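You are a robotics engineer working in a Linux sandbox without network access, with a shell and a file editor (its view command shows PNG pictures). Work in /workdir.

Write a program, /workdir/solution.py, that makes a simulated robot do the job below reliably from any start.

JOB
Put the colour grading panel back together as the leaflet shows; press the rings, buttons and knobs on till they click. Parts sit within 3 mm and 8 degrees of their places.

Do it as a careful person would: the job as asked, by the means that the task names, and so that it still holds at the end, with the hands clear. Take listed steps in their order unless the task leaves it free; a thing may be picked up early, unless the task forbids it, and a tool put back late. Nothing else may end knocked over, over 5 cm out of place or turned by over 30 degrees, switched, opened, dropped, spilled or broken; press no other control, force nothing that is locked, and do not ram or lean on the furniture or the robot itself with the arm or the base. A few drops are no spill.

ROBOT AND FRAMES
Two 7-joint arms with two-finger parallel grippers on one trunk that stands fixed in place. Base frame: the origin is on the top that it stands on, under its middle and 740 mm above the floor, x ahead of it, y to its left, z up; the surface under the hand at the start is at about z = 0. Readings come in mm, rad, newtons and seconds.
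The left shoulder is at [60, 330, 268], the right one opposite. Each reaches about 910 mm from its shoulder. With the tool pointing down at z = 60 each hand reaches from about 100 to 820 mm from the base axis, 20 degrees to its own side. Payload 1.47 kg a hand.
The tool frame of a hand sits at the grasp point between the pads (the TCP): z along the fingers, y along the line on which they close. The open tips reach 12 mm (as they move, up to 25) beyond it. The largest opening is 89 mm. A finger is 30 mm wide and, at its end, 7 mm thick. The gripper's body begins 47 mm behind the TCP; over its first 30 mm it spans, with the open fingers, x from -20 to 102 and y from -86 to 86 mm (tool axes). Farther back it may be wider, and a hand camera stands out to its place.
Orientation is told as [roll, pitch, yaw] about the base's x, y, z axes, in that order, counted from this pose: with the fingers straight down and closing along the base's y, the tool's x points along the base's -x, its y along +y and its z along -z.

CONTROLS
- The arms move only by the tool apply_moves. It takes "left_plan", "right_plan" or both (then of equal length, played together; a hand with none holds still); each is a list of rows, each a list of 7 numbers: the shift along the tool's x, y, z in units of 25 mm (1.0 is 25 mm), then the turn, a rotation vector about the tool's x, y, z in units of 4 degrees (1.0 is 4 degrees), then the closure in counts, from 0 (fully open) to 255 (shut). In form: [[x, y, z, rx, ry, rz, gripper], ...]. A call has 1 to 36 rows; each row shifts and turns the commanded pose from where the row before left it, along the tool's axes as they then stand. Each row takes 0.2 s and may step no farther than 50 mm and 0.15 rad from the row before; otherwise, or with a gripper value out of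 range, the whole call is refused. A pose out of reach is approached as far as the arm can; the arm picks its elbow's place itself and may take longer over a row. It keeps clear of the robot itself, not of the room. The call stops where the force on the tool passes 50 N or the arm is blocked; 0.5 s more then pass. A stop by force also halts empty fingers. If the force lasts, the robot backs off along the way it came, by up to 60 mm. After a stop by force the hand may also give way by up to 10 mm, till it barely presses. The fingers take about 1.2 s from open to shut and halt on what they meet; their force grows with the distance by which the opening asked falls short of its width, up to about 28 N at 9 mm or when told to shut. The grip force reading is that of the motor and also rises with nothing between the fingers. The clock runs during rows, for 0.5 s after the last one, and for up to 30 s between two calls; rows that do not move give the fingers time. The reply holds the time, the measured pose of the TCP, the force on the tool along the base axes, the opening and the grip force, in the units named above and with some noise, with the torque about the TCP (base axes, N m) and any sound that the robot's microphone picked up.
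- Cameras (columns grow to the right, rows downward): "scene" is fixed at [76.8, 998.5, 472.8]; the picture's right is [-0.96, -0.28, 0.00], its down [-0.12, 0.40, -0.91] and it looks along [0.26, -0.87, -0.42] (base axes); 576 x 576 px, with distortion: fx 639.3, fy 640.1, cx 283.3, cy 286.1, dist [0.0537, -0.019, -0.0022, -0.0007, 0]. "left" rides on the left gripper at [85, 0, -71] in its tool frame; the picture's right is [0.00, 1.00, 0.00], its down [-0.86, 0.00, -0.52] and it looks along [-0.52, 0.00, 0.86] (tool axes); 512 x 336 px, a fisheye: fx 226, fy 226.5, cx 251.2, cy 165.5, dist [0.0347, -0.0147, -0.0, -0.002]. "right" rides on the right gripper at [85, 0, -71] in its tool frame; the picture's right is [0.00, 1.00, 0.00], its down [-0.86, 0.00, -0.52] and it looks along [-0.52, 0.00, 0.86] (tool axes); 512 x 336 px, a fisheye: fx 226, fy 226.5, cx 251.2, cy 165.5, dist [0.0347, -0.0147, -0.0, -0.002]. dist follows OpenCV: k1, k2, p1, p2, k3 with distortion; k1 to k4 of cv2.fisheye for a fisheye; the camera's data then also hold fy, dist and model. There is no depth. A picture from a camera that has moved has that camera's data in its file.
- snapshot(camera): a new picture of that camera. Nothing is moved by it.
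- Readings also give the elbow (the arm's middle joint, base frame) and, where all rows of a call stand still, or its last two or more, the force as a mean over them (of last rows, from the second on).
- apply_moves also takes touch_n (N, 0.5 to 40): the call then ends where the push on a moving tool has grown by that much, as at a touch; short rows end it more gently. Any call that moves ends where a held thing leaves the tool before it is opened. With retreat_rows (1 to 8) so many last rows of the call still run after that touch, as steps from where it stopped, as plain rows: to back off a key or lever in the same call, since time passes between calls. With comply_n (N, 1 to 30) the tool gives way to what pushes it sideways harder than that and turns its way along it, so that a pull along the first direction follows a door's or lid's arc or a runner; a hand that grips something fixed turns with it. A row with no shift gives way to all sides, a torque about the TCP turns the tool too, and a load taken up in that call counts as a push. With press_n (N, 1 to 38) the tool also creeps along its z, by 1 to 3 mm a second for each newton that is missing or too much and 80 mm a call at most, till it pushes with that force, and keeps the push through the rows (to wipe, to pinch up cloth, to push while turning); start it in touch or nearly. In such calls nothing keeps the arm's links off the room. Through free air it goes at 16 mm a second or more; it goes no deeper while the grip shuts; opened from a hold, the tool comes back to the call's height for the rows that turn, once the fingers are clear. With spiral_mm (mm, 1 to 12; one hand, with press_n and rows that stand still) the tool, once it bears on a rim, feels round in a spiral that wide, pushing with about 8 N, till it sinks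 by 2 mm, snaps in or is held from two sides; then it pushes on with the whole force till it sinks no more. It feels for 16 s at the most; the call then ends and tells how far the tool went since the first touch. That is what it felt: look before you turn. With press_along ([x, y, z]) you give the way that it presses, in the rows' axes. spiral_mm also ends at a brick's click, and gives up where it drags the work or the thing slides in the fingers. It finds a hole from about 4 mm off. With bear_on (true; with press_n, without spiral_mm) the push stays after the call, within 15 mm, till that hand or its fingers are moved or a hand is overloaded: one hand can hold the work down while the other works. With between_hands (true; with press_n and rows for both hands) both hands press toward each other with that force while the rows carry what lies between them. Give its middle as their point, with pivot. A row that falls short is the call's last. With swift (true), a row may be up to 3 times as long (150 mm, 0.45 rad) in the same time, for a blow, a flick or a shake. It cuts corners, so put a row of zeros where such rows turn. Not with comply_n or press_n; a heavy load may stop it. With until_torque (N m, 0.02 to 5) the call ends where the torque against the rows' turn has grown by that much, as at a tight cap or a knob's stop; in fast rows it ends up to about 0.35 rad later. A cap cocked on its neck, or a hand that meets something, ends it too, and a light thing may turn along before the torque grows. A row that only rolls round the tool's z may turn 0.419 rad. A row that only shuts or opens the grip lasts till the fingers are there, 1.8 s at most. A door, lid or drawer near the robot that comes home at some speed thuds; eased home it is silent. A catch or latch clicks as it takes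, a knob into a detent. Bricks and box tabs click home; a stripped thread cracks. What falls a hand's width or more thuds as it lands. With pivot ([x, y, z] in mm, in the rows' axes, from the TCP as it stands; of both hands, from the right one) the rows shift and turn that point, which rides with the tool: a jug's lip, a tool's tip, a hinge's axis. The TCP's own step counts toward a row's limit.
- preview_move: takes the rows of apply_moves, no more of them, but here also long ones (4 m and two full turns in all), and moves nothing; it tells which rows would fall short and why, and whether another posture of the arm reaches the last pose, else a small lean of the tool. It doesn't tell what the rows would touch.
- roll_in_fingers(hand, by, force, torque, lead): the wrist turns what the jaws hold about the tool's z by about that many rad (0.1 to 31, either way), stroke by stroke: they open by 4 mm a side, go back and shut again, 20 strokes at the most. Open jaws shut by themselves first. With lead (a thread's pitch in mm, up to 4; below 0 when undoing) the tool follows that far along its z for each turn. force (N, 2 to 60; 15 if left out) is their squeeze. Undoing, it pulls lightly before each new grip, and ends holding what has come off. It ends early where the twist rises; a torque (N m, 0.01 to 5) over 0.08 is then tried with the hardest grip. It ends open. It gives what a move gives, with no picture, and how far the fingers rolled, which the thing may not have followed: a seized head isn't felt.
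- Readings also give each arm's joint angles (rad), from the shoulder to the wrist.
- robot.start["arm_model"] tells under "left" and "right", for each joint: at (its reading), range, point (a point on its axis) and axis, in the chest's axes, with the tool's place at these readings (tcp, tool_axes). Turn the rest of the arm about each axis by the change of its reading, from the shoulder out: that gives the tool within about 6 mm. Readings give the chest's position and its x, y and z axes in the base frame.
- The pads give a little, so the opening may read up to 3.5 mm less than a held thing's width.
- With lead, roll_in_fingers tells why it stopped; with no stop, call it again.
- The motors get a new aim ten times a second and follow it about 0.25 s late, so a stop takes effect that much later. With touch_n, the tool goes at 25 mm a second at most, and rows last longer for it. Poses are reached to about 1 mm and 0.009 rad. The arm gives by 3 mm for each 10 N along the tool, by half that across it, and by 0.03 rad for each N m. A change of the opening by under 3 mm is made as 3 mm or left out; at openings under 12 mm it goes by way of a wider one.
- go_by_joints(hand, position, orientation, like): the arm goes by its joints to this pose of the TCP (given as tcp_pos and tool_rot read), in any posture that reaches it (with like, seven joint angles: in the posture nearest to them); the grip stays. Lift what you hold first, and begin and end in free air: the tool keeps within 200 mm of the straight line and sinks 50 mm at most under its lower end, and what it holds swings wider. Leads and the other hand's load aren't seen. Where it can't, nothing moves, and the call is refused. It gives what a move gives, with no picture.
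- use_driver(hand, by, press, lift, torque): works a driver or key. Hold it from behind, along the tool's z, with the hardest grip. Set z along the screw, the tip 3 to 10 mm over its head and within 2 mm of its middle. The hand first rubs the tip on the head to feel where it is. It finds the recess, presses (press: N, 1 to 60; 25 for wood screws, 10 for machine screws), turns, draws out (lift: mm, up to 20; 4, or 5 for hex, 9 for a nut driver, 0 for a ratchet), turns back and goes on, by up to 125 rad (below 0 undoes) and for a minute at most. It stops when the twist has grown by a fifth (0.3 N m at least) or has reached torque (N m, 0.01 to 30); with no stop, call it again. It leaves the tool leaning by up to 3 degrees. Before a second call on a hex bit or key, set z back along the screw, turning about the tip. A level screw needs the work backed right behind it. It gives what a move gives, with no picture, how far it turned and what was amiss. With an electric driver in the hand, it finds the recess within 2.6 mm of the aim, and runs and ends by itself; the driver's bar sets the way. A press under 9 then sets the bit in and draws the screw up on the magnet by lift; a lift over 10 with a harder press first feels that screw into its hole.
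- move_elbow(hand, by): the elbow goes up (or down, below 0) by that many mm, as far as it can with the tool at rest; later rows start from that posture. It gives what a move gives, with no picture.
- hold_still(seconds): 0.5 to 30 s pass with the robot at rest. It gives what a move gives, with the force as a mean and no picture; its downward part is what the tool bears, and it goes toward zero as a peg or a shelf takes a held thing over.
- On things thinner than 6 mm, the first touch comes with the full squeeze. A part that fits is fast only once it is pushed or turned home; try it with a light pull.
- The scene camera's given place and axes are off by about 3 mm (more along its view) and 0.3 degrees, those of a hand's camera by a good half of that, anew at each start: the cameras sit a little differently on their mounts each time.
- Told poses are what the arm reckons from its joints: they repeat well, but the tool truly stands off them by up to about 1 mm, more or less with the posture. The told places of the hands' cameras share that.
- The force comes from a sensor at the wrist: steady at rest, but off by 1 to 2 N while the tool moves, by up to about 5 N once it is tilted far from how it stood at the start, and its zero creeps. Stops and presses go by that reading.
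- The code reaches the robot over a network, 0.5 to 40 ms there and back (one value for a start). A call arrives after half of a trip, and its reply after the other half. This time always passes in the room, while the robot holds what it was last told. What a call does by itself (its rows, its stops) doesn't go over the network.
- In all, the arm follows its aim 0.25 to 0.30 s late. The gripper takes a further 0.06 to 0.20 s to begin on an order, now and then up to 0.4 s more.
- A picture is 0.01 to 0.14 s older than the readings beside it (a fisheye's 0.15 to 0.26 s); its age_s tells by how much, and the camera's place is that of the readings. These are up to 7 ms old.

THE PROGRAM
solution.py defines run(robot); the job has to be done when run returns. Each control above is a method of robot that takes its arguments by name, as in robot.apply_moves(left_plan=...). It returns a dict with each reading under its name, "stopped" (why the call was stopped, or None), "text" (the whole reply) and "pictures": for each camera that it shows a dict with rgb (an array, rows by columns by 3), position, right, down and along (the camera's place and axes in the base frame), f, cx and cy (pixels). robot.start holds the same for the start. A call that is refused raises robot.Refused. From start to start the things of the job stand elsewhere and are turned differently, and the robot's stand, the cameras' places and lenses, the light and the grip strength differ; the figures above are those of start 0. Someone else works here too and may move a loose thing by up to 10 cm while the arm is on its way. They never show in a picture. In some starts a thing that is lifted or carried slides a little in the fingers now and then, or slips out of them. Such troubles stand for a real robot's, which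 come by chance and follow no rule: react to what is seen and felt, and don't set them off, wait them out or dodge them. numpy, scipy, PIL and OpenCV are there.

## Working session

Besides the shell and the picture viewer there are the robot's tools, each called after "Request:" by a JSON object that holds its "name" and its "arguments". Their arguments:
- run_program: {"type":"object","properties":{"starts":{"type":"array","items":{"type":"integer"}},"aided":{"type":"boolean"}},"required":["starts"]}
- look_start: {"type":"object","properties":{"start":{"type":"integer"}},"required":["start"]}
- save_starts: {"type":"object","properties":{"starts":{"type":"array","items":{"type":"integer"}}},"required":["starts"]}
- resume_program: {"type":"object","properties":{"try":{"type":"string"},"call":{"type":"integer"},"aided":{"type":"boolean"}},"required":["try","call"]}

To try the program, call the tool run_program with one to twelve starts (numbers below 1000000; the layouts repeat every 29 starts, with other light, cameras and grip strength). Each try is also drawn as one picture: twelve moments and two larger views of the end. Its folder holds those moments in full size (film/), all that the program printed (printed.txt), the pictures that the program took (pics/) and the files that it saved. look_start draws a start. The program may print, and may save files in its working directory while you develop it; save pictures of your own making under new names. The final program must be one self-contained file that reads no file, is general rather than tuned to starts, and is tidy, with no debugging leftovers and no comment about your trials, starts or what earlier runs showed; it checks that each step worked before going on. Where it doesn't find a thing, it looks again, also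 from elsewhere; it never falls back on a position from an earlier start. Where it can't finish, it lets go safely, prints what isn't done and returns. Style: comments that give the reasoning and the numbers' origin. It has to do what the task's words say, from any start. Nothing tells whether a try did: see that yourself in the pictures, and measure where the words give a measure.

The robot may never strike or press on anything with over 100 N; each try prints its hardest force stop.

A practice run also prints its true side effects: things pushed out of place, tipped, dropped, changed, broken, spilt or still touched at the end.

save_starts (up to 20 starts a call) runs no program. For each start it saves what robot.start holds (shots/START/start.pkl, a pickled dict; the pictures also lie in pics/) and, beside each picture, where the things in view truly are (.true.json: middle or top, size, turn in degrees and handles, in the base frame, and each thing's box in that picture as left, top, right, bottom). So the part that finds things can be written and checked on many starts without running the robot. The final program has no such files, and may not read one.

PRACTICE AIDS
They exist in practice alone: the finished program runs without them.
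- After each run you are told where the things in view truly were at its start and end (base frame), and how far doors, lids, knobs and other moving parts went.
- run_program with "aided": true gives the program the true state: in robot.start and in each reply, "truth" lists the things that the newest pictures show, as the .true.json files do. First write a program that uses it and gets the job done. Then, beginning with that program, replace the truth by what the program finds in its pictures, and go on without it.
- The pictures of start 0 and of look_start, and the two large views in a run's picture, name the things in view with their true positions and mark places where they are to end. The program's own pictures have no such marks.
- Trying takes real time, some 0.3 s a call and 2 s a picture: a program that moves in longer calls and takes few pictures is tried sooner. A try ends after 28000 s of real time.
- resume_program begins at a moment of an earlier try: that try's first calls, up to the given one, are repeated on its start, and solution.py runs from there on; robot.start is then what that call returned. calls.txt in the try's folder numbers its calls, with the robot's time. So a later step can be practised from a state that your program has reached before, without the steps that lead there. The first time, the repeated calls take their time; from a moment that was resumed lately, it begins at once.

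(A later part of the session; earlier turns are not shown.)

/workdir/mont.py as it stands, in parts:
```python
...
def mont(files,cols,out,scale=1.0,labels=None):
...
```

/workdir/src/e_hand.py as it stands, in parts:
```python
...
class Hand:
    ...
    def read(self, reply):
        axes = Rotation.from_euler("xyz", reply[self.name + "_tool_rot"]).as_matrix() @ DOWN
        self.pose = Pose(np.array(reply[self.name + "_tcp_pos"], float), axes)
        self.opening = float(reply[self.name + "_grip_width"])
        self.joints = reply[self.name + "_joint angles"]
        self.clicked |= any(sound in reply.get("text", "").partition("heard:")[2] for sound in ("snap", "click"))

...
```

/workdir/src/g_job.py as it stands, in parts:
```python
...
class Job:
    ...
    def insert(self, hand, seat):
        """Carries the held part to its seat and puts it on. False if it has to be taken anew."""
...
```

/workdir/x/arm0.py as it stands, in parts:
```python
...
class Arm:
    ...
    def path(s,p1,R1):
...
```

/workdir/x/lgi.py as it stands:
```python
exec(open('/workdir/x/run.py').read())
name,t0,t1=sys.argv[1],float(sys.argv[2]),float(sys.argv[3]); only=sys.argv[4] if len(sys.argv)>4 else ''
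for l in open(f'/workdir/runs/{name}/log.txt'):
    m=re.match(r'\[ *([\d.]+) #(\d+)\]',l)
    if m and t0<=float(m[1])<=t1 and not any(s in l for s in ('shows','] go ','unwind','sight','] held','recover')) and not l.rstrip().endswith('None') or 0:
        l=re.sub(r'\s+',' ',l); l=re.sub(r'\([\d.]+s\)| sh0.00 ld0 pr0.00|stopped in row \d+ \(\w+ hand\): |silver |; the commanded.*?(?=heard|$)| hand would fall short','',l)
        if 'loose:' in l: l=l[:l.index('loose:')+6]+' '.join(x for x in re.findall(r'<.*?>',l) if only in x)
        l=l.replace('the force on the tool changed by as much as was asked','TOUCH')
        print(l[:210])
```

Request:
{"name": "run_program", "arguments": {"starts": [70,71,72,73,74,75,76,77,78,79,80,81]}}

```text
start 70: the program ran to its end; ended at 640 s after 445 calls; force stops 0; side effects: none; picture: runs/030_start70/film.png
truly, at the start (base frame, mm): grading panel middle [353.0, 86.0, 33.0], turned -87.0 degrees; teal trackball middle [360.0, 435.0, 33.0], turned -90.0 degrees; white trackball middle [445.0, 345.0, 33.0], turned -90.0 degrees; orange trackball middle [190.0, 230.0, 32.0], turned -2.0 degrees; trackball ring middle [281.0, 447.0, 17.0], turned 49.0 degrees; trackball ring middle [360.0, 345.0, 17.0], turned -90.0 degrees; trackball ring middle [450.0, 435.0, 17.0], turned -90.0 degrees; silver panel knob middle [527.0, -235.0, 19.0], turned -18.0 degrees; silver panel knob middle [373.0, -120.0, 19.0], turned 38.0 degrees; red panel knob middle [395.0, -174.0, 19.0], turned 56.0 degrees; green panel knob middle [307.0, -283.0, 19.0], turned -33.0 degrees; blue panel knob middle [378.0, -262.0, 19.0], turned 44.0 degrees; silver panel knob middle [512.0, -298.0, 19.0], turned -28.0 degrees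; white panel button middle [250.0, -307.0, 16.0], turned 127.0 degrees; yellow panel button middle [281.0, -143.0, 16.0], turned 38.0 degrees; red panel button middle [199.0, -269.0, 16.0], turned 72.0 degrees
truly, at the end (base frame, mm): grading panel middle [352.0, 84.0, 33.0], turned -88.0 degrees; teal trackball middle [301.0, 197.0, 42.0], turned -151.0 degrees; white trackball middle [306.0, 82.0, 42.0], turned -71.0 degrees; orange trackball middle [312.0, -33.0, 42.0], turned 37.0 degrees; trackball ring middle [306.0, 82.0, 51.0], turned -51.0 degrees; trackball ring middle [301.0, 197.0, 51.0], turned -151.0 degrees; trackball ring middle [311.0, -33.0, 51.0], turned -112.0 degrees; silver panel knob middle [430.0, -53.0, 53.0], turned 42.0 degrees; silver panel knob middle [420.0, 171.0, 53.0], turned 59.0 degrees; red panel knob middle [423.0, 115.0, 53.0], turned 116.0 degrees; green panel knob middle [425.0, 59.0, 53.0], turned 27.0 degrees; blue panel knob middle [427.0, 3.0, 53.0], turned 83.0 degrees; silver panel knob middle [418.0, 227.0, 53.0], turned 172.0 degrees; white panel button middle [369.0, 197.0, 51.0], turned -177.0 degrees; yellow panel button middle [371.0, 141.0, 51.0], turned 92.0 degrees; red panel button middle [374.0, 85.0, 51.0], turned 93.0 degrees
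The panel is put together.
clock 640 calls 445 pics 87 real 1655 cpu 36

start 71: the program ran to its end; ended at 681 s after 460 calls; force stops 0; side effects: none; picture: runs/030_start71/film.png
truly, at the start (base frame, mm): grading panel middle [340.0, 100.0, 33.0], turned -90.0 degrees; teal trackball middle [360.0, 435.0, 33.0], turned -90.0 degrees; white trackball middle [445.0, 345.0, 33.0], turned -90.0 degrees; orange trackball middle [275.0, 345.0, 33.0], turned -90.0 degrees; trackball ring middle [270.0, 435.0, 17.0], turned -90.0 degrees; trackball ring middle [360.0, 345.0, 17.0], turned -90.0 degrees; trackball ring middle [453.0, 423.0, 17.0], turned -176.0 degrees; silver panel knob middle [505.0, -309.0, 19.0], turned -9.0 degrees; silver panel knob middle [423.0, -193.0, 19.0], turned -168.0 degrees; red panel knob middle [477.0, -250.0, 19.0], turned 84.0 degrees; green panel knob middle [274.0, -231.0, 19.0], turned -33.0 degrees; blue panel knob middle [505.0, -167.0, 19.0], turned -156.0 degrees; silver panel knob middle [370.0, -261.0, 19.0], turned 57.0 degrees; white panel button middle [184.0, -293.0, 13.0], turned 127.0 degrees; yellow panel button middle [224.0, -305.0, 16.0], turned -177.0 degrees; red panel button middle [138.0, -230.0, 6.0], turned 161.0 degrees
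truly, at the end (base frame, mm): grading panel middle [339.0, 99.0, 33.0], turned -91.0 degrees; teal trackball middle [294.0, 216.0, 42.0], turned -151.0 degrees; white trackball middle [293.0, 100.0, 42.0], turned -71.0 degrees; orange trackball middle [292.0, -16.0, 42.0], turned -63.0 degrees; trackball ring middle [293.0, 100.0, 51.0], turned -10.0 degrees; trackball ring middle [294.0, 215.0, 51.0], turned -130.0 degrees; trackball ring middle [291.0, -15.0, 51.0], turned 123.0 degrees; silver panel knob middle [409.0, -42.0, 53.0], turned 50.0 degrees; silver panel knob middle [412.0, 238.0, 53.0], turned -11.0 degrees; red panel knob middle [411.0, 126.0, 53.0], turned 144.0 degrees; green panel knob middle [410.0, 70.0, 53.0], turned 7.0 degrees; blue panel knob middle [410.0, 14.0, 53.0], turned -116.0 degrees; silver panel knob middle [411.0, 182.0, 53.0], turned 116.0 degrees; white panel button middle [359.0, -13.0, 51.0], turned 90.0 degrees; yellow panel button middle [361.0, 155.0, 51.0], turned 179.0 degrees; red panel button middle [361.0, 99.0, 51.0], turned 90.0 degrees
The panel is put together.
clock 681 calls 460 pics 89 real 1724 cpu 39

start 72: the program ran to its end; ended at 673 s after 459 calls; force stops 0; side effects: none; picture: runs/030_start72/film.png
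truly, at the start (base frame, mm): grading panel middle [340.0, 0.0, 33.0], turned -90.0 degrees; teal trackball middle [208.0, 229.0, 32.0], turned -142.0 degrees; white trackball middle [445.0, 245.0, 33.0], turned -90.0 degrees; orange trackball middle [275.0, 245.0, 33.0], turned -90.0 degrees; trackball ring middle [286.0, 324.0, 17.0], turned -162.0 degrees; trackball ring middle [360.0, 245.0, 17.0], turned -90.0 degrees; trackball ring middle [404.0, 351.0, 17.0], turned 86.0 degrees; silver panel knob middle [393.0, -257.0, 19.0], turned 103.0 degrees; silver panel knob middle [357.0, -402.0, 19.0], turned -22.0 degrees; red panel knob middle [506.0, -242.0, 19.0], turned 110.0 degrees; green panel knob middle [175.0, -402.0, 9.0], turned 2.0 degrees; blue panel knob middle [331.0, -234.0, 19.0], turned -150.0 degrees; silver panel knob middle [460.0, -357.0, 19.0], turned -66.0 degrees; white panel button middle [296.0, -328.0, 16.0], turned -167.0 degrees; yellow panel button middle [154.0, -462.0, 6.0], turned 16.0 degrees; red panel button middle [219.0, -382.0, 16.0], turned 111.0 degrees
truly, at the end (base frame, mm): grading panel middle [336.0, -2.0, 33.0], turned -91.0 degrees; teal trackball middle [292.0, 113.0, 42.0], turned -161.0 degrees; white trackball middle [290.0, -2.0, 42.0], turned -111.0 degrees; orange trackball middle [288.0, -117.0, 42.0], turned -37.0 degrees; trackball ring middle [290.0, -1.0, 51.0], turned 118.0 degrees; trackball ring middle [292.0, 114.0, 51.0], turned -150.0 degrees; trackball ring middle [288.0, -116.0, 51.0], turned 83.0 degrees; silver panel knob middle [410.0, 81.0, 53.0], turned 144.0 degrees; silver panel knob middle [405.0, -143.0, 53.0], turned 56.0 degrees; red panel knob middle [409.0, 25.0, 53.0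], turned 150.0 degrees; green panel knob middle [407.0, -31.0, 53.0], turned 104.0 degrees; blue panel knob middle [406.0, -87.0, 53.0], turned -110.0 degrees; silver panel knob middle [411.0, 137.0, 53.0], turned 114.0 degrees; white panel button middle [360.0, 110.0, 51.0], turned -92.0 degrees; yellow panel button middle [359.0, 54.0, 51.0], turned 89.0 degrees; red panel button middle [358.0, -2.0, 51.0], turned 179.0 degrees
The panel is put together.
clock 673 calls 459 pics 89 real 1610 cpu 39

start 73: the program ran to its end; ended at 745 s after 489 calls; force stops 0; side effects: none; picture: runs/030_start73/film.png
truly, at the start (base frame, mm): grading panel middle [340.0, 200.0, 33.0], turned -90.0 degrees; teal trackball middle [360.0, 535.0, 33.0], turned -90.0 degrees; white trackball middle [445.0, 445.0, 33.0], turned -90.0 degrees; orange trackball middle [275.0, 445.0, 33.0], turned -90.0 degrees; trackball ring middle [270.0, 535.0, 17.0], turned -90.0 degrees; trackball ring middle [360.0, 445.0, 17.0], turned -90.0 degrees; trackball ring middle [459.0, 549.0, 17.0], turned -42.0 degrees; silver panel knob middle [517.0, -120.0, 19.0], turned 16.0 degrees; silver panel knob middle [474.0, -176.0, 19.0], turned 174.0 degrees; red panel knob middle [505.0, -70.0, 19.0], turned -100.0 degrees; green panel knob middle [252.0, -83.0, 19.0], turned 117.0 degrees; blue panel knob middle [373.0, -178.0, 19.0], turned -102.0 degrees; silver panel knob middle [444.0, -129.0, 19.0], turned 49.0 degrees; white panel button middle [317.0, -239.0, 10.0], turned -154.0 degrees; yellow panel button middle [66.0, -149.0, 6.0], turned -89.0 degrees; red panel button middle [239.0, -121.0, 16.0], turned -86.0 degrees
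truly, at the end (base frame, mm): grading panel middle [340.0, 200.0, 33.0], turned -90.0 degrees; teal trackball middle [293.0, 315.0, 42.0], turned -135.0 degrees; white trackball middle [295.0, 201.0, 42.0], turned -132.0 degrees; orange trackball middle [294.0, 85.0, 42.0], turned -30.0 degrees; trackball ring middle [294.0, 200.0, 51.0], turned 170.0 degrees; trackball ring middle [294.0, 315.0, 51.0], turned -151.0 degrees; trackball ring middle [294.0, 85.0, 51.0], turned -61.0 degrees; silver panel knob middle [412.0, 60.0, 53.0], turned 76.0 degrees; silver panel knob middle [412.0, 340.0, 53.0], turned 166.0 degrees; red panel knob middle [412.0, 228.0, 53.0], turned 39.0 degrees; green panel knob middle [412.0, 172.0, 53.0], turned 136.0 degrees; blue panel knob middle [412.0, 116.0, 53.0], turned -61.0 degrees; silver panel knob middle [412.0, 284.0, 53.0], turned 110.0 degrees; white panel button middle [362.0, 88.0, 51.0], turned -90.0 degrees; yellow panel button middle [362.0, 256.0, 51.0], turned 90.0 degrees; red panel button middle [362.0, 200.0, 51.0], turned -180.0 degrees
The panel is put together.
clock 745 calls 489 pics 92 real 1751 cpu 41

start 74: the program ran to its end; ended at 808 s after 542 calls; force stops 0; side effects: none; picture: runs/030_start74/film.png
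truly, at the start (base frame, mm): grading panel middle [290.0, 100.0, 33.0], turned -90.0 degrees; teal trackball middle [310.0, 435.0, 33.0], turned -90.0 degrees; white trackball middle [395.0, 345.0, 33.0], turned -90.0 degrees; orange trackball middle [209.0, 315.0, 32.0], turned 90.0 degrees; trackball ring middle [220.0, 435.0, 17.0], turned -90.0 degrees; trackball ring middle [310.0, 345.0, 17.0], turned -90.0 degrees; trackball ring middle [400.0, 435.0, 17.0], turned -90.0 degrees; silver panel knob middle [373.0, -319.0, 19.0], turned 150.0 degrees; silver panel knob middle [440.0, -283.0, 19.0], turned -106.0 degrees; red panel knob middle [424.0, -165.0, 19.0], turned -161.0 degrees; green panel knob middle [164.0, -341.0, 9.0], turned -69.0 degrees; blue panel knob middle [299.0, -285.0, 19.0], turned -36.0 degrees; silver panel knob middle [279.0, -152.0, 19.0], turned 141.0 degrees; white panel button middle [223.0, -200.0, 16.0], turned -74.0 degrees; yellow panel button middle [238.0, -280.0, 16.0], turned 114.0 degrees; red panel button middle [155.0, -208.0, 16.0], turned -103.0 degrees
truly, at the end (base frame, mm): grading panel middle [289.0, 100.0, 33.0], turned -90.0 degrees; teal trackball middle [244.0, 215.0, 42.0], turned 170.0 degrees; white trackball middle [244.0, 101.0, 42.0], turned -135.0 degrees; orange trackball middle [244.0, -15.0, 42.0], turned 136.0 degrees; trackball ring middle [243.0, 100.0, 51.0], turned -116.0 degrees; trackball ring middle [244.0, 215.0, 51.0], turned -150.0 degrees; trackball ring middle [243.0, -15.0, 51.0], turned -131.0 degrees; silver panel knob middle [361.0, -40.0, 53.0], turned -130.0 degrees; silver panel knob middle [362.0, 184.0, 53.0], turned -46.0 degrees; red panel knob middle [362.0,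 128.0, 53.0], turned -121.0 degrees; green panel knob middle [361.0, 72.0, 53.0], turned 45.0 degrees; blue panel knob middle [361.0, 16.0, 53.0], turned 11.0 degrees; silver panel knob middle [362.0, 240.0, 53.0], turned -38.0 degrees; white panel button middle [312.0, 212.0, 51.0], turned -90.0 degrees; yellow panel button middle [312.0, 156.0, 51.0], turned 90.0 degrees; red panel button middle [311.0, 100.0, 51.0], turned 180.0 degrees
white button: the white button has slipped out of the fingers
white button: the right hand finds no way there
The panel is put together.
clock 808 calls 542 pics 100 real 1665 cpu 53

start 75: the program ran to its end; ended at 684 s after 484 calls; force stops 0; side effects: none; picture: runs/030_start75/film.png
truly, at the start (base frame, mm): grading panel middle [340.0, 100.0, 33.0], turned -90.0 degrees; teal trackball middle [360.0, 435.0, 33.0], turned -90.0 degrees; white trackball middle [445.0, 345.0, 33.0], turned -90.0 degrees; orange trackball middle [275.0, 345.0, 33.0], turned -90.0 degrees; trackball ring middle [270.0, 435.0, 17.0], turned -90.0 degrees; trackball ring middle [360.0, 345.0, 17.0], turned -90.0 degrees; trackball ring middle [443.0, 448.0, 17.0], turned 29.0 degrees; silver panel knob middle [466.0, -121.0, 19.0], turned 72.0 degrees; silver panel knob middle [337.0, -344.0, 10.0], turned -4.0 degrees; red panel knob middle [387.0, -275.0, 19.0], turned -91.0 degrees; green panel knob middle [165.0, -119.0, 10.0], turned 91.0 degrees; blue panel knob middle [499.0, -272.0, 19.0], turned 74.0 degrees; silver panel knob middle [508.0, -171.0, 19.0], turned -47.0 degrees; white panel button middle [242.0, -304.0, 16.0], turned -29.0 degrees; yellow panel button middle [305.0, -206.0, 16.0],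 turned -94.0 degrees; red panel button middle [265.0, -171.0, 16.0], turned 108.0 degrees
truly, at the end (base frame, mm): grading panel middle [339.0, 99.0, 33.0], turned -91.0 degrees; teal trackball middle [294.0, 214.0, 42.0], turned -131.0 degrees; white trackball middle [293.0, 99.0, 42.0], turned -130.0 degrees; orange trackball middle [292.0, -16.0, 42.0], turned -24.0 degrees; trackball ring middle [292.0, -16.0, 51.0], turned -91.0 degrees; trackball ring middle [295.0, 214.0, 51.0], turned -152.0 degrees; trackball ring middle [293.0, 99.0, 51.0], turned 29.0 degrees; silver panel knob middle [412.0, 182.0, 53.0], turned 111.0 degrees; silver panel knob middle [410.0, -42.0, 53.0], turned -76.0 degrees; red panel knob middle [412.0, 126.0, 53.0], turned -32.0 degrees; green panel knob middle [411.0, 70.0, 53.0], turned 21.0 degrees; blue panel knob middle [411.0, 14.0, 53.0], turned 113.0 degrees; silver panel knob middle [413.0, 238.0, 53.0], turned 114.0 degrees; white panel button middle [362.0, 211.0, 51.0], turned -91.0 degrees; yellow panel button middle [362.0, 155.0, 51.0], turned -91.0 degrees; red panel button middle [361.0, 99.0, 51.0], turned 89.0 degrees
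The panel is put together.
clock 684 calls 484 pics 93 real 1477 cpu 39

start 76: the program ran to its end; ended at 703 s after 485 calls; force stops 0; side effects: none; picture: runs/030_start76/film.png
truly, at the start (base frame, mm): grading panel middle [340.0, 100.0, 33.0], turned -90.0 degrees; teal trackball middle [360.0, 435.0, 33.0], turned -90.0 degrees; white trackball middle [445.0, 345.0, 33.0], turned -90.0 degrees; orange trackball middle [237.0, 324.0, 32.0], turned -40.0 degrees; trackball ring middle [270.0, 435.0, 17.0], turned -90.0 degrees; trackball ring middle [360.0, 345.0, 17.0], turned -90.0 degrees; trackball ring middle [183.0, 232.0, 15.0], turned -104.0 degrees; silver panel knob middle [480.0, -154.0, 19.0], turned -152.0 degrees; silver panel knob middle [522.0, -223.0, 19.0], turned -57.0 degrees; red panel knob middle [527.0, -139.0, 19.0], turned -133.0 degrees; green panel knob middle [270.0, -351.0, 9.0], turned 60.0 degrees; blue panel knob middle [446.0, -233.0, 19.0], turned 99.0 degrees; silver panel knob middle [368.0, -231.0, 19.0], turned -43.0 degrees; white panel button middle [185.0, -330.0, 10.0], turned 158.0 degrees; yellow panel button middle [219.0, -274.0, 16.0], turned -171.0 degrees; red panel button middle [136.0, -199.0, 6.0], turned -126.0 degrees
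truly, at the end (base frame, mm): grading panel middle [340.0, 99.0, 33.0], turned -90.0 degrees; teal trackball middle [294.0, 214.0, 42.0], turned -141.0 degrees; white trackball middle [293.0, 100.0, 42.0], turned -68.0 degrees; orange trackball middle [293.0, -16.0, 42.0], turned -83.0 degrees; trackball ring middle [293.0, -16.0, 51.0], turned -31.0 degrees; trackball ring middle [294.0, 99.0, 51.0], turned -150.0 degrees; trackball ring middle [294.0, 214.0, 51.0], turned -76.0 degrees; silver panel knob middle [412.0, 239.0, 53.0], turned 8.0 degrees; silver panel knob middle [411.0, -41.0, 53.0], turned 2.0 degrees; red panel knob middle [412.0, 127.0, 53.0], turned -54.0 degrees; green panel knob middle [412.0, 71.0, 53.0], turned 119.0 degrees; blue panel knob middle [412.0, 15.0, 53.0], turned 139.0 degrees; silver panel knob middle [412.0, 183.0, 53.0], turned -4.0 degrees; white panel button middle [361.0, -13.0, 51.0], turned -180.0 degrees; yellow panel button middle [362.0, 155.0, 51.0], turned -90.0 degrees; red panel button middle [362.0, 99.0, 51.0], turned 90.0 degrees
The panel is put together.
clock 703 calls 485 pics 93 real 1620 cpu 40

start 77: the program ran to its end; ended at 643 s after 461 calls; force stops 0; side effects: none; picture: runs/030_start77/film.png
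truly, at the start (base frame, mm): grading panel middle [339.0, -53.0, 33.0], turned -176.0 degrees; teal trackball middle [360.0, 235.0, 33.0], turned -90.0 degrees; white trackball middle [445.0, 145.0, 33.0], turned -90.0 degrees; orange trackball middle [215.0, 130.0, 32.0], turned -152.0 degrees; trackball ring middle [270.0, 235.0, 17.0], turned -90.0 degrees; trackball ring middle [360.0, 145.0, 17.0], turned -90.0 degrees; trackball ring middle [434.0, 253.0, 17.0], turned -100.0 degrees; silver panel knob middle [484.0, -505.0, 19.0], turned -157.0 degrees; silver panel knob middle [382.0, -394.0, 19.0], turned -77.0 degrees; red panel knob middle [510.0, -398.0, 19.0], turned -25.0 degrees; green panel knob middle [173.0, -418.0, 9.0], turned -72.0 degrees; blue panel knob middle [406.0, -499.0, 19.0], turned 157.0 degrees; silver panel knob middle [458.0, -365.0, 19.0], turned -110.0 degrees; white panel button middle [297.0, -486.0, 16.0], turned -19.0 degrees; yellow panel button middle [253.0, -568.0, 6.0], turned 34.0 degrees; red panel button middle [99.0, -500.0, 6.0], turned 160.0 degrees
truly, at the end (base frame, mm): grading panel middle [340.0, -53.0, 33.0], turned -176.0 degrees; teal trackball middle [451.0, 1.0, 42.0], turned -176.0 degrees; white trackball middle [336.0, -7.0, 42.0], turned -92.0 degrees; orange trackball middle [221.0, -15.0, 42.0], turned -104.0 degrees; trackball ring middle [451.0, 0.0, 51.0], turned 90.0 degrees; trackball ring middle [336.0, -7.0, 51.0], turned -70.0 degrees; trackball ring middle [222.0, -15.0, 51.0], turned -103.0 degrees; silver panel knob middle [428.0, -120.0, 53.0], turned -116.0 degrees; silver panel knob middle [484.0, -116.0, 53.0], turned -16.0 degrees; red panel knob middle [372.0, -123.0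, 53.0], turned 15.0 degrees; green panel knob middle [316.0, -127.0, 53.0], turned -15.0 degrees; blue panel knob middle [261.0, -131.0, 53.0], turned -163.0 degrees; silver panel knob middle [205.0, -135.0, 53.0], turned -30.0 degrees; white panel button middle [453.0, -68.0, 51.0], turned 4.0 degrees; yellow panel button middle [397.0, -72.0, 51.0], turned 94.0 degrees; red panel button middle [341.0, -75.0, 51.0], turned 4.0 degrees
The panel is put together.
clock 643 calls 461 pics 93 real 1434 cpu 41

start 78: the program ran to its end; ended at 652 s after 444 calls; force stops 0; side effects: none; picture: runs/030_start78/film.png
truly, at the start (base frame, mm): grading panel middle [340.0, -50.0, 33.0], turned -90.0 degrees; teal trackball middle [360.0, 285.0, 33.0], turned -90.0 degrees; white trackball middle [445.0, 195.0, 33.0], turned -90.0 degrees; orange trackball middle [254.0, 171.0, 32.0], turned -167.0 degrees; trackball ring middle [270.0, 285.0, 17.0], turned -90.0 degrees; trackball ring middle [360.0, 195.0, 17.0], turned -90.0 degrees; trackball ring middle [427.0, 305.0, 17.0], turned 85.0 degrees; silver panel knob middle [512.0, -333.0, 19.0], turned -98.0 degrees; silver panel knob middle [496.0, -375.0, 19.0], turned 114.0 degrees; red panel knob middle [381.0, -301.0, 19.0], turned -22.0 degrees; green panel knob middle [229.0, -490.0, 10.0], turned -180.0 degrees; blue panel knob middle [359.0, -451.0, 19.0], turned 101.0 degrees; silver panel knob middle [446.0, -279.0, 19.0], turned -99.0 degrees; white panel button middle [210.0, -340.0, 16.0], turned 146.0 degrees; yellow panel button middle [249.0, -427.0, 16.0], turned -12.0 degrees; red panel button middle [192.0, -459.0, 16.0], turned -40.0 degrees
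truly, at the end (base frame, mm): grading panel middle [340.0, -51.0, 33.0], turned -90.0 degrees; teal trackball middle [294.0, 64.0, 42.0], turned -170.0 degrees; white trackball middle [294.0, -50.0, 42.0], turned -113.0 degrees; orange trackball middle [294.0, -166.0, 42.0], turned -102.0 degrees; trackball ring middle [294.0, -166.0, 51.0], turned -152.0 degrees; trackball ring middle [294.0, 64.0, 51.0], turned -130.0 degrees; trackball ring middle [294.0, -51.0, 51.0], turned 26.0 degrees; silver panel knob middle [412.0, -191.0, 53.0], turned -40.0 degrees; silver panel knob middle [412.0, 33.0, 53.0], turned 154.0 degrees; red panel knob middle [412.0, -23.0, 53.0], turned 17.0 degrees; green panel knob middle [412.0, -79.0, 53.0], turned -101.0 degrees; blue panel knob middle [412.0, -135.0, 53.0], turned -19.0 degrees; silver panel knob middle [412.0, 89.0, 53.0], turned -121.0 degrees; white panel button middle [362.0, -163.0, 51.0], turned 180.0 degrees; yellow panel button middle [362.0, 5.0, 51.0], turned 90.0 degrees; red panel button middle [362.0, -51.0, 51.0], turned 0.0 degrees
The panel is put together.
clock 652 calls 444 pics 87 real 1585 cpu 38

start 79: the program ran to its end; ended at 718 s after 486 calls; force stops 0; side effects: none; picture: runs/030_start79/film.png
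truly, at the start (base frame, mm): grading panel middle [338.0, 2.0, 33.0], turned -90.0 degrees; teal trackball middle [359.0, 337.0, 33.0], turned -90.0 degrees; white trackball middle [444.0, 247.0, 33.0], turned -90.0 degrees; orange trackball middle [235.0, 227.0, 32.0], turned -86.0 degrees; trackball ring middle [282.0, 332.0, 17.0], turned 138.0 degrees; trackball ring middle [359.0, 247.0, 17.0], turned -90.0 degrees; trackball ring middle [449.0, 337.0, 17.0], turned -90.0 degrees; silver panel knob middle [484.0, -387.0, 19.0], turned -58.0 degrees; silver panel knob middle [390.0, -222.0, 19.0], turned 93.0 degrees; red panel knob middle [552.0, -267.0, 10.0], turned 91.0 degrees; green panel knob middle [210.0, -396.0, 19.0], turned 58.0 degrees; blue panel knob middle [435.0, -310.0, 19.0], turned -171.0 degrees; silver panel knob middle [350.0, -390.0, 19.0], turned 2.0 degrees; white panel button middle [119.0, -243.0, 6.0], turned -50.0 degrees; yellow panel button middle [228.0, -308.0, 16.0], turned -73.0 degrees; red panel button middle [249.0, -391.0, 16.0], turned -57.0 degrees
truly, at the end (base frame, mm): grading panel middle [336.0, 0.0, 33.0], turned -91.0 degrees; teal trackball middle [292.0, 116.0, 42.0], turned -152.0 degrees; white trackball middle [291.0, 1.0, 42.0], turned -150.0 degrees; orange trackball middle [289.0, -114.0, 42.0], turned -7.0 degrees; trackball ring middle [290.0, 1.0, 51.0], turned 58.0 degrees; trackball ring middle [292.0, 116.0, 51.0], turned -131.0 degrees; trackball ring middle [289.0, -114.0, 51.0], turned -151.0 degrees; silver panel knob middle [410.0, 83.0, 53.0], turned 2.0 degrees; silver panel knob middle [406.0, -141.0, 53.0], turned 133.0 degrees; red panel knob middle [409.0, 27.0, 53.0], turned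 -163.0 degrees; green panel knob middle [408.0, -29.0, 53.0], turned 148.0 degrees; blue panel knob middle [407.0, -85.0, 53.0], turned -131.0 degrees; silver panel knob middle [411.0, 139.0, 53.0], turned 21.0 degrees; white panel button middle [357.0, -112.0, 51.0], turned -1.0 degrees; yellow panel button middle [359.0, 56.0, 51.0], turned -1.0 degrees; red panel button middle [358.0, 0.0, 51.0], turned -1.0 degrees
The panel is put together.
clock 718 calls 486 pics 93 real 1530 cpu 40

start 80: the program ran to its end; ended at 678 s after 461 calls; force stops 0; side effects: none; picture: runs/030_start80/film.png
truly, at the start (base frame, mm): grading panel middle [340.0, 50.0, 33.0], turned -90.0 degrees; teal trackball middle [194.0, 263.0, 32.0], turned 98.0 degrees; white trackball middle [445.0, 295.0, 33.0], turned -90.0 degrees; orange trackball middle [191.0, 117.0, 32.0], turned 115.0 degrees; trackball ring middle [270.0, 385.0, 17.0], turned -90.0 degrees; trackball ring middle [360.0, 295.0, 17.0], turned -90.0 degrees; trackball ring middle [438.0, 385.0, 17.0], turned 82.0 degrees; silver panel knob middle [340.0, -367.0, 19.0], turned -146.0 degrees; silver panel knob middle [502.0, -194.0, 19.0], turned 21.0 degrees; red panel knob middle [414.0, -204.0, 19.0], turned -33.0 degrees; green panel knob middle [174.0, -288.0, 9.0], turned -60.0 degrees; blue panel knob middle [456.0, -173.0, 19.0], turned 114.0 degrees; silver panel knob middle [405.0, -302.0, 19.0], turned 145.0 degrees; white panel button middle [204.0, -151.0, 16.0], turned -35.0 degrees; yellow panel button middle [286.0, -252.0, 16.0], turned 82.0 degrees; red panel button middle [222.0, -366.0, 16.0], turned -146.0 degrees
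truly, at the end (base frame, mm): grading panel middle [339.0, 49.0, 33.0], turned -90.0 degrees; teal trackball middle [294.0, 165.0, 42.0], turned 78.0 degrees; white trackball middle [294.0, 50.0, 42.0], turned -150.0 degrees; orange trackball middle [293.0, -66.0, 42.0], turned -66.0 degrees; trackball ring middle [293.0, 50.0, 51.0], turned 170.0 degrees; trackball ring middle [294.0, 165.0, 51.0], turned -170.0 degrees; trackball ring middle [293.0, -65.0, 51.0], turned 41.0 degrees; silver panel knob middle [411.0, -91.0, 53.0], turned -86.0 degrees; silver panel knob middle [412.0, 133.0, 53.0], turned 79.0 degrees; red panel knob middle [412.0, 77.0, 53.0], turned 6.0 degrees; green panel knob middle [411.0, 21.0, 53.0], turned 9.0 degrees; blue panel knob middle [411.0, -35.0, 53.0], turned 134.0 degrees; silver panel knob middle [412.0, 189.0, 53.0], turned -16.0 degrees; white panel button middle [362.0, 161.0, 51.0], turned -180.0 degrees; yellow panel button middle [362.0, 105.0, 51.0], turned 89.0 degrees; red panel button middle [361.0, 49.0, 51.0], turned -90.0 degrees
The panel is put together.
clock 678 calls 461 pics 88 real 1593 cpu 40

start 81: the program ran to its end; ended at 716 s after 478 calls; force stops 0; side effects: none; picture: runs/030_start81/film.png
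truly, at the start (base frame, mm): grading panel middle [340.0, 0.0, 33.0], turned -90.0 degrees; teal trackball middle [360.0, 335.0, 33.0], turned -90.0 degrees; white trackball middle [445.0, 245.0, 33.0], turned -90.0 degrees; orange trackball middle [211.0, 220.0, 32.0], turned -15.0 degrees; trackball ring middle [270.0, 335.0, 17.0], turned -90.0 degrees; trackball ring middle [360.0, 245.0, 17.0], turned -90.0 degrees; trackball ring middle [450.0, 335.0, 17.0], turned -90.0 degrees; silver panel knob middle [351.0, -400.0, 19.0], turned -37.0 degrees; silver panel knob middle [397.0, -355.0, 19.0], turned 9.0 degrees; red panel knob middle [495.0, -246.0, 19.0], turned -25.0 degrees; green panel knob middle [312.0, -390.0, 19.0], turned 6.0 degrees; blue panel knob middle [461.0, -376.0, 19.0], turned 1.0 degrees; silver panel knob middle [553.0, -337.0, 10.0], turned -95.0 degrees; white panel button middle [275.0, -457.0, 6.0], turned 125.0 degrees; yellow panel button middle [202.0, -310.0, 16.0], turned -26.0 degrees; red panel button middle [218.0, -362.0, 16.0], turned 38.0 degrees
truly, at the end (base frame, mm): grading panel middle [340.0, -1.0, 33.0], turned -90.0 degrees; teal trackball middle [294.0, 114.0, 42.0], turned -149.0 degrees; white trackball middle [294.0, -1.0, 42.0], turned -89.0 degrees; orange trackball middle [293.0, -116.0, 42.0], turned 4.0 degrees; trackball ring middle [293.0, -116.0, 51.0], turned -171.0 degrees; trackball ring middle [294.0, 114.0, 51.0], turned -130.0 degrees; trackball ring middle [294.0, -1.0, 51.0], turned -170.0 degrees; silver panel knob middle [412.0, 82.0, 53.0], turned 83.0 degrees; silver panel knob middle [412.0, 138.0, 53.0], turned -130.0 degrees; red panel knob middle [412.0, 26.0, 53.0], turned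 14.0 degrees; green panel knob middle [411.0, -30.0, 53.0], turned 86.0 degrees; blue panel knob middle [411.0, -86.0, 53.0], turned 62.0 degrees; silver panel knob middle [411.0, -142.0, 53.0], turned -36.0 degrees; white panel button middle [362.0, 110.0, 51.0], turned 180.0 degrees; yellow panel button middle [362.0, 54.0, 51.0], turned 0.0 degrees; red panel button middle [362.0, -2.0, 51.0], turned 90.0 degrees
The panel is put together.
clock 716 calls 478 pics 91 real 1733 cpu 41
```

```bash
cd /workdir; ls runs/030_start74 runs/030_start74/film; cat mont.py | head -30; grep -c . runs/030_start*/log.txt; grep -h '!!' runs/030_start*/log.txt
```

```text
runs/030_start74:
calls.txt
film
film.png
log.pkl
log.txt
pics
printed.txt
solution.py

runs/030_start74/film:
00_0s.png
01_28s.png
02_69s.png
03_103s.png
04_150s.png
05_193s.png
06_269s.png
07_338s.png
08_467s.png
09_585s.png
10_765s.png
11_808s.png
import sys,cv2,numpy as np
def mont(files,cols,out,scale=1.0,labels=None):
    ims=[cv2.imread(f) if isinstance(f,str) else f for f in files]
    ims=[cv2.resize(i,None,fx=scale,fy=scale,interpolation=cv2.INTER_CUBIC if scale>1 else cv2.INTER_AREA) for i in ims]
    h=max(i.shape[0] for i in ims); w=max(i.shape[1] for i in ims)
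    rows=(len(ims)+cols-1)//cols
    M=np.zeros((rows*h,cols*w,3),np.uint8)
    for k,i in enumerate(ims):
        i=i.copy()
        if i.ndim==2: i=cv2.cvtColor(i,cv2.COLOR_GRAY2BGR)
        if labels: cv2.putText(i,str(labels[k]),(3,14),0,0.5,(0,255,255),1)
        M[k//cols*h:k//cols*h+i.shape[0],k%cols*w:k%cols*w+i.shape[1]]=i
    cv2.imwrite(out,M)
if __name__=='__main__':
    mont(sys.argv[4:],int(sys.argv[1]),sys.argv[3],float(sys.argv[2]),[f[-28:] for f in sys.argv[4:]])
runs/030_start70/log.txt:277
runs/030_start71/log.txt:283
runs/030_start72/log.txt:283
runs/030_start73/log.txt:296
runs/030_start74/log.txt:336
runs/030_start75/log.txt:299
runs/030_start76/log.txt:298
runs/030_start77/log.txt:289
runs/030_start78/log.txt:274
runs/030_start79/log.txt:296
runs/030_start80/log.txt:280
runs/030_start81/log.txt:291
[ 639.8 #445] !! The panel is put together.
[ 639.8 #445] !! clock 640 calls 445 pics 87 real 1655 cpu 36
[ 681.2 #460] !! The panel is put together.
[ 681.2 #460] !! clock 681 calls 460 pics 89 real 1724 cpu 39
[ 673.1 #459] !! The panel is put together.
[ 673.1 #459] !! clock 673 calls 459 pics 89 real 1610 cpu 39
[ 745.4 #489] !! The panel is put together.
[ 745.4 #489] !! clock 745 calls 489 pics 92 real 1751 cpu 41
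[ 327.6 #213] !! white button: the white button has slipped out of the fingers
[ 496.3 #331] !! white button: the right hand finds no way there
[ 808.4 #542] !! The panel is put together.
[ 808.4 #542] !! clock 808 calls 542 pics 100 real 1665 cpu 53
[ 683.9 #484] !! The panel is put together.
[ 683.9 #484] !! clock 684 calls 484 pics 93 real 1477 cpu 39
[ 703.0 #485] !! The panel is put together.
[ 703.0 #485] !! clock 703 calls 485 pics 93 real 1620 cpu 40
[ 642.7 #461] !! The panel is put together.
[ 642.7 #461] !! clock 643 calls 461 pics 93 real 1434 cpu 41
[ 652.1 #444] !! The panel is put together.
[ 652.1 #444] !! clock 652 calls 444 pics 87 real 1585 cpu 38
[ 717.6 #486] !! The panel is put together.
[ 717.6 #486] !! clock 718 calls 486 pics 93 real 1530 cpu 40
[ 678.3 #461] !! The panel is put together.
[ 678.3 #461] !! clock 678 calls 461 pics 88 real 1593 cpu 40
[ 715.9 #478] !! The panel is put together.
[ 715.9 #478] !! clock 716 calls 478 pics 91 real 1733 cpu 41
```

View /workdir/runs/030_start74/film.png

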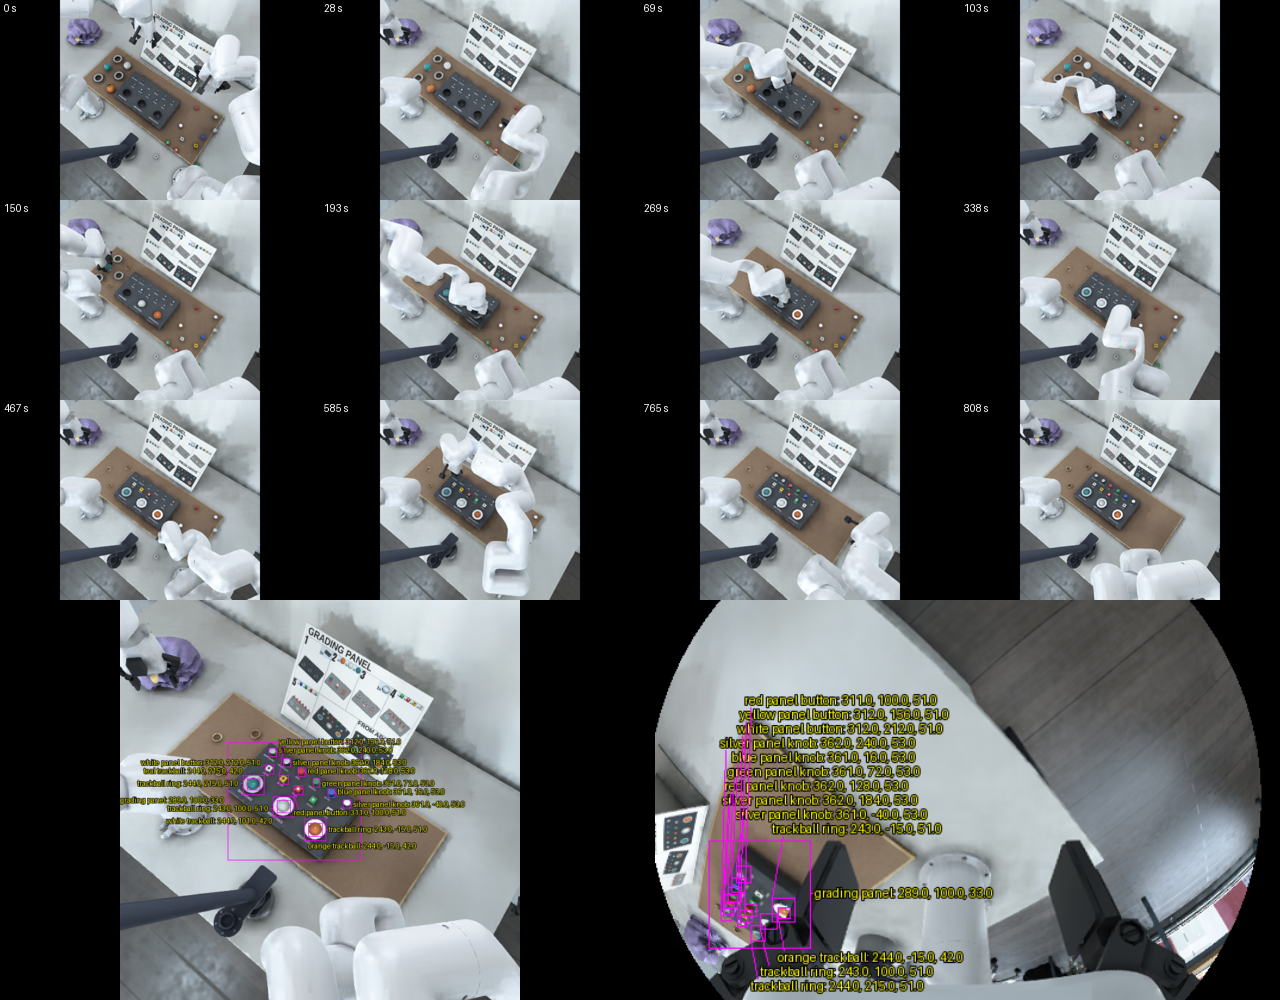

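```bash
cd /workdir; cat > x/ends.py <<'EOF'
"""Top-down picture of the panel at the end of each try of a run, from the last two hand pictures (pics/*.json)."""
import sys, glob, json, cv2, numpy as np
src=''.join(open(f).read() for f in sorted(glob.glob('/workdir/src/[a-z]_*.py'))); exec(src)
sys.path.insert(0,'/workdir'); from mont import mont
run=sys.argv[1]; ims=[]; labs=[]
for d in sorted(glob.glob(f'/workdir/runs/{run}_start*')):
    fs=sorted(glob.glob(d+'/pics/*.png'))
    fs=[f for f in fs if 'scene' not in f][-2:]
    ims.append(np.hstack([cv2.imread(f)[:230,100:412] for f in fs])); labs.append(d[-8:])
mont(ims,3,'/workdir/v/a.png',0.8,labs)
EOF
ls runs/030_start74/pics | tail -5; ls runs/030_start74/pics | wc -l; python3 x/ends.py 030
```

```text
584_left.png
587_left.json
587_left.png
590_left.json
590_left.png
204
```

View /workdir/v/a.png

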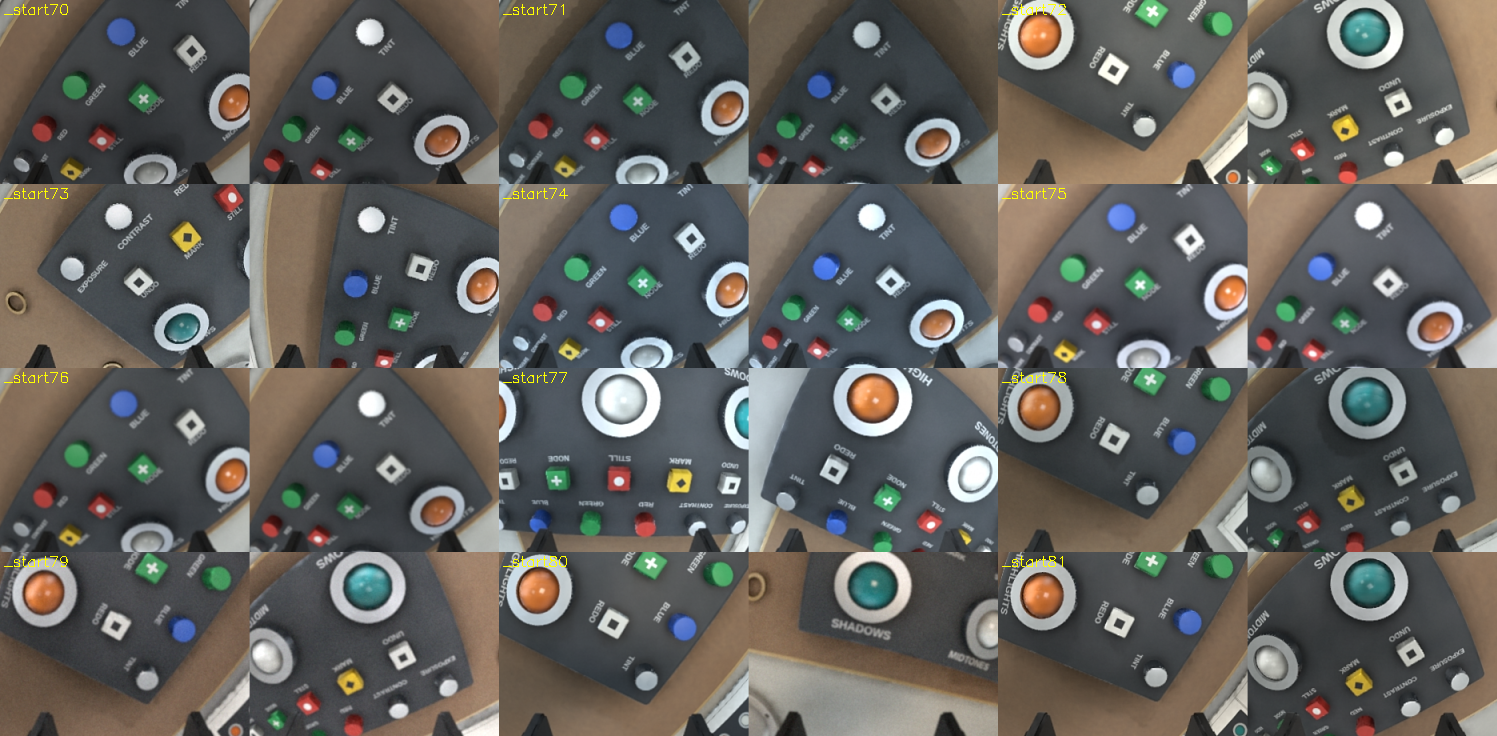

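```bash
cd /workdir; python3 x/lgi.py 030_start74 315 560 | cut -c1-210 | grep -v -e '^.\{0,16\} sight' -e ' shows ' | head -90
```

```text
[ 315.3 #203] examine right <white button [ 223.3 -199.1 16.3] T0 sh0.30 ld5 pr0.93> -> <white button [ 222.9 -199.6 16.3] T0 sh0.52 ld25 pr0.97>  
[ 323.8 #210] pick right <white button [ 222.9 -199.6 16.3] T0 sh0.52 ld25 pr0.97> <seat white button -112> -> <grasp <[ 222.9 -199.6 39. ] y-74 l0> w19.000000000000007 o32.00000000000001 dTrue>  
[ 325.8 #212] call right {} [239.7, -119.3, 113.5] F [0.6, -0.5, 0.3] w 0.0 the held thing left the tool
[ 327.6 #213] !! white button: the white button has slipped out of the fingers 
[ 337.8 #219] loose:<blue knob [ 299.3 -284.3 18.8] T0 sh0.43 ld10 pr1.28> <red knob [ 424.8 -164.2 18.8] T0 sh0.38 ld7 pr1.23> <knob [ 279.3 -151. 18.8] T0 sh0.35 ld10 pr1.23> <knob [ 441.2 -282.3 18.8] T0 sh0
[ 337.8 #219] hunt <seat white button -112> [ 239.7 -119.3 113.4] -> None  
[ 342.1 #222] examine right <white button [ 232.9 -149.6 16.3] T0 sh0.45 ld14 pr1.13> -> <white button [ 233.2 -150.5 16.3] T0 sh0.50 ld25 pr1.13>  
[ 350.6 #229] pick right <white button [ 233.2 -150.5 16.3] T0 sh0.50 ld25 pr1.13> <seat white button -112> -> <grasp <[ 233.2 -150.5 39. ] y-176 l0> w19.000000000000007 o32.00000000000001 dTrue>  
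[ 360.4 #234] call right {'touch_n': 5} [312.0, 213.0, 78.4] F [-0.3, -0.4, 0.3] w 19.2 TOUCH
[ 363.3 #235] call right {'press_n': 20, 'spiral_mm': 4} [311.4, 212.6, 73.3] F [0.3, -0.8, 1.1] w 18.8 it sank and bears again, or is held from two sidesheard: snap 
[ 365.4 #237] insert right <seat white button -112> -> True  
[ 368.9 #240] examine right <yellow button [ 239.1 -278.3 16.3] T0 sh0.30 ld11 pr1.00> -> <yellow button [ 238.7 -279.9 16.3] T0 sh0.54 ld34 pr1.00>  
[ 378.7 #247] pick right <yellow button [ 238.7 -279.9 16.3] T0 sh0.54 ld34 pr1.00> <seat yellow button -56> -> <grasp <[ 238.1 -280.2 41.5] y-155 l10> w18.999999999999986 o31.999999999999986 dFalse>  
[ 387.5 #252] set_down right <seat yellow button -56> -> None  
[ 389.1 #255] examine right <yellow button [ 339.8 -199.2 16.3] T0 sh0.00 ld0 pr1.50> -> <yellow button [ 340.5 -198.8 16.3] T0 sh0.58 ld37 pr1.50>  
[ 397.5 #262] pick right <yellow button [ 340.5 -198.8 16.3] T0 sh0.58 ld37 pr1.50> <seat yellow button -56> -> <grasp <[ 340.5 -198.8 39. ] y-150 l0> w19.000000000000018 o32.000000000000014 dTrue>  
[ 407.1 #267] call right {'touch_n': 5} [313.2, 157.3, 79.1] F [-0.1, -0.7, 1.2] w 18.8 TOUCH
[ 409.9 #268] call right {'press_n': 20, 'spiral_mm': 4} [312.4, 156.3, 73.4] F [0.1, 0.1, 1.0] w 18.8 it sank and bears again, or is held from two sidesheard: snap 
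[ 412.3 #270] insert right <seat yellow button -56> -> True  
[ 415.5 #273] examine right <red button [ 155.8 -207.5 16.3] T0 sh0.29 ld8 pr1.07> -> <red button [ 155.7 -207.5 16.3] T0 sh0.48 ld15 pr1.07>  
[ 425.8 #280] pick right <red button [ 155.7 -207.5 16.3] T0 sh0.48 ld15 pr1.07> <seat red button 0> -> <grasp <[ 156.4 -203.8 41.2] y-102 l20> w18.999999999999996 o31.999999999999996 dFalse>  
[ 432.9 #283] call right {'touch_n': 3.5} [343.3, -196.4, 40.7] F [0.4, -0.7, 0.2] w 19.2 TOUCH
[ 435.0 #285] set_down right <seat red button 0> -> None  
[ 436.6 #288] examine right <red button [ 340.1 -198.2 16.3] T0 sh0.00 ld0 pr1.50> -> <red button [ 340. -198.7 16.3] T0 sh0.52 ld20 pr1.50>  
[ 444.1 #295] pick right <red button [ 340. -198.7 16.3] T0 sh0.52 ld20 pr1.50> <seat red button 0> -> <grasp <[ 340. -198.7 39. ] y-151 l0> w19.00000000000002 o32.00000000000002 dTrue>  
[ 453.6 #300] call right {'touch_n': 5} [312.1, 100.4, 75.3] F [0.5, -0.7, 1.3] w 18.8 TOUCH
[ 455.9 #301] call right {'press_n': 20, 'spiral_mm': 4} [311.5, 100.5, 74.1] F [1.0, 0.1, 0.9] w 18.8 it sank and bears again, or is held from two sidesheard: snap 
[ 458.1 #303] insert right <seat red button 0> -> True  
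[ 460.5 #306] examine right <green button [ 159.7 -148.7 16.3] T0 sh0.39 ld26 pr1.14> -> <green button [ 159.2 -148.8 16.3] T0 sh0.56 ld19 pr1.14>  
[ 469.0 #313] pick right <green button [ 159.2 -148.8 16.3] T0 sh0.56 ld19 pr1.14> <seat green button 56> -> <grasp <[ 159.2 -148.8 39. ] y-149 l0> w18.999999999999996 o31.999999999999996 dTrue>  
[ 477.5 #318] call right {'touch_n': 5} [311.6, 44.0, 78.6] F [0.4, -0.5, 0.7] w 19.2 TOUCH
[ 480.1 #319] call right {'press_n': 20, 'spiral_mm': 4} [310.9, 44.1, 73.2] F [1.3, 0.1, 0.9] w 19.2 it sank and bears again, or is held from two sidesheard: snap 
[ 482.3 #321] insert right <seat green button 56> -> True  
[ 488.3 #324] examine right <white button [ 64.5 -142.7 6. ] T0 sh0.11 ld3 pr0.61> -> <white button [ 63.8 -142.4 6. ] T0 sh0.44 ld17 pr0.89>  
[ 496.3 #331] pick right <white button [ 63.8 -142.4 6. ] T0 sh0.44 ld17 pr0.89> <seat white button 112> -> <grasp <[ 60.1 -141.4 30.9] y-15 l20> w19.00000000000003 o32.00000000000003 dFalse>  
[ 496.3 #331] !! white button: the right hand finds no way there 
[ 528.9 #342] set_down right <seat white button 112> -> None  
[ 536.9 #346] examine left <white button [ 340. -199.6 16.3] T0 sh0.00 ld0 pr1.50> -> <white button [ 340. -199. 16.3] T0 sh0.50 ld20 pr1.50>  
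[ 545.5 #353] pick left <white button [ 340. -199. 16.3] T0 sh0.50 ld20 pr1.50> <seat white button 112> -> <grasp <[ 340. -199. 39.] y120 l0> w19.0 o32.0 dTrue>  
[ 553.6 #358] call left {'touch_n': 5} [311.8, -12.0, 75.0] F [0.0, 0.4, 1.1] w 18.8 TOUCH
[ 556.0 #359] call left {'press_n': 20, 'spiral_mm': 4} [311.6, -11.7, 73.7] F [0.5, -0.2, 0.7] w 18.8 it sank and bears again, or is held from two sidesheard: snap 
[ 558.1 #361] insert left <seat white button 112> -> True  
```

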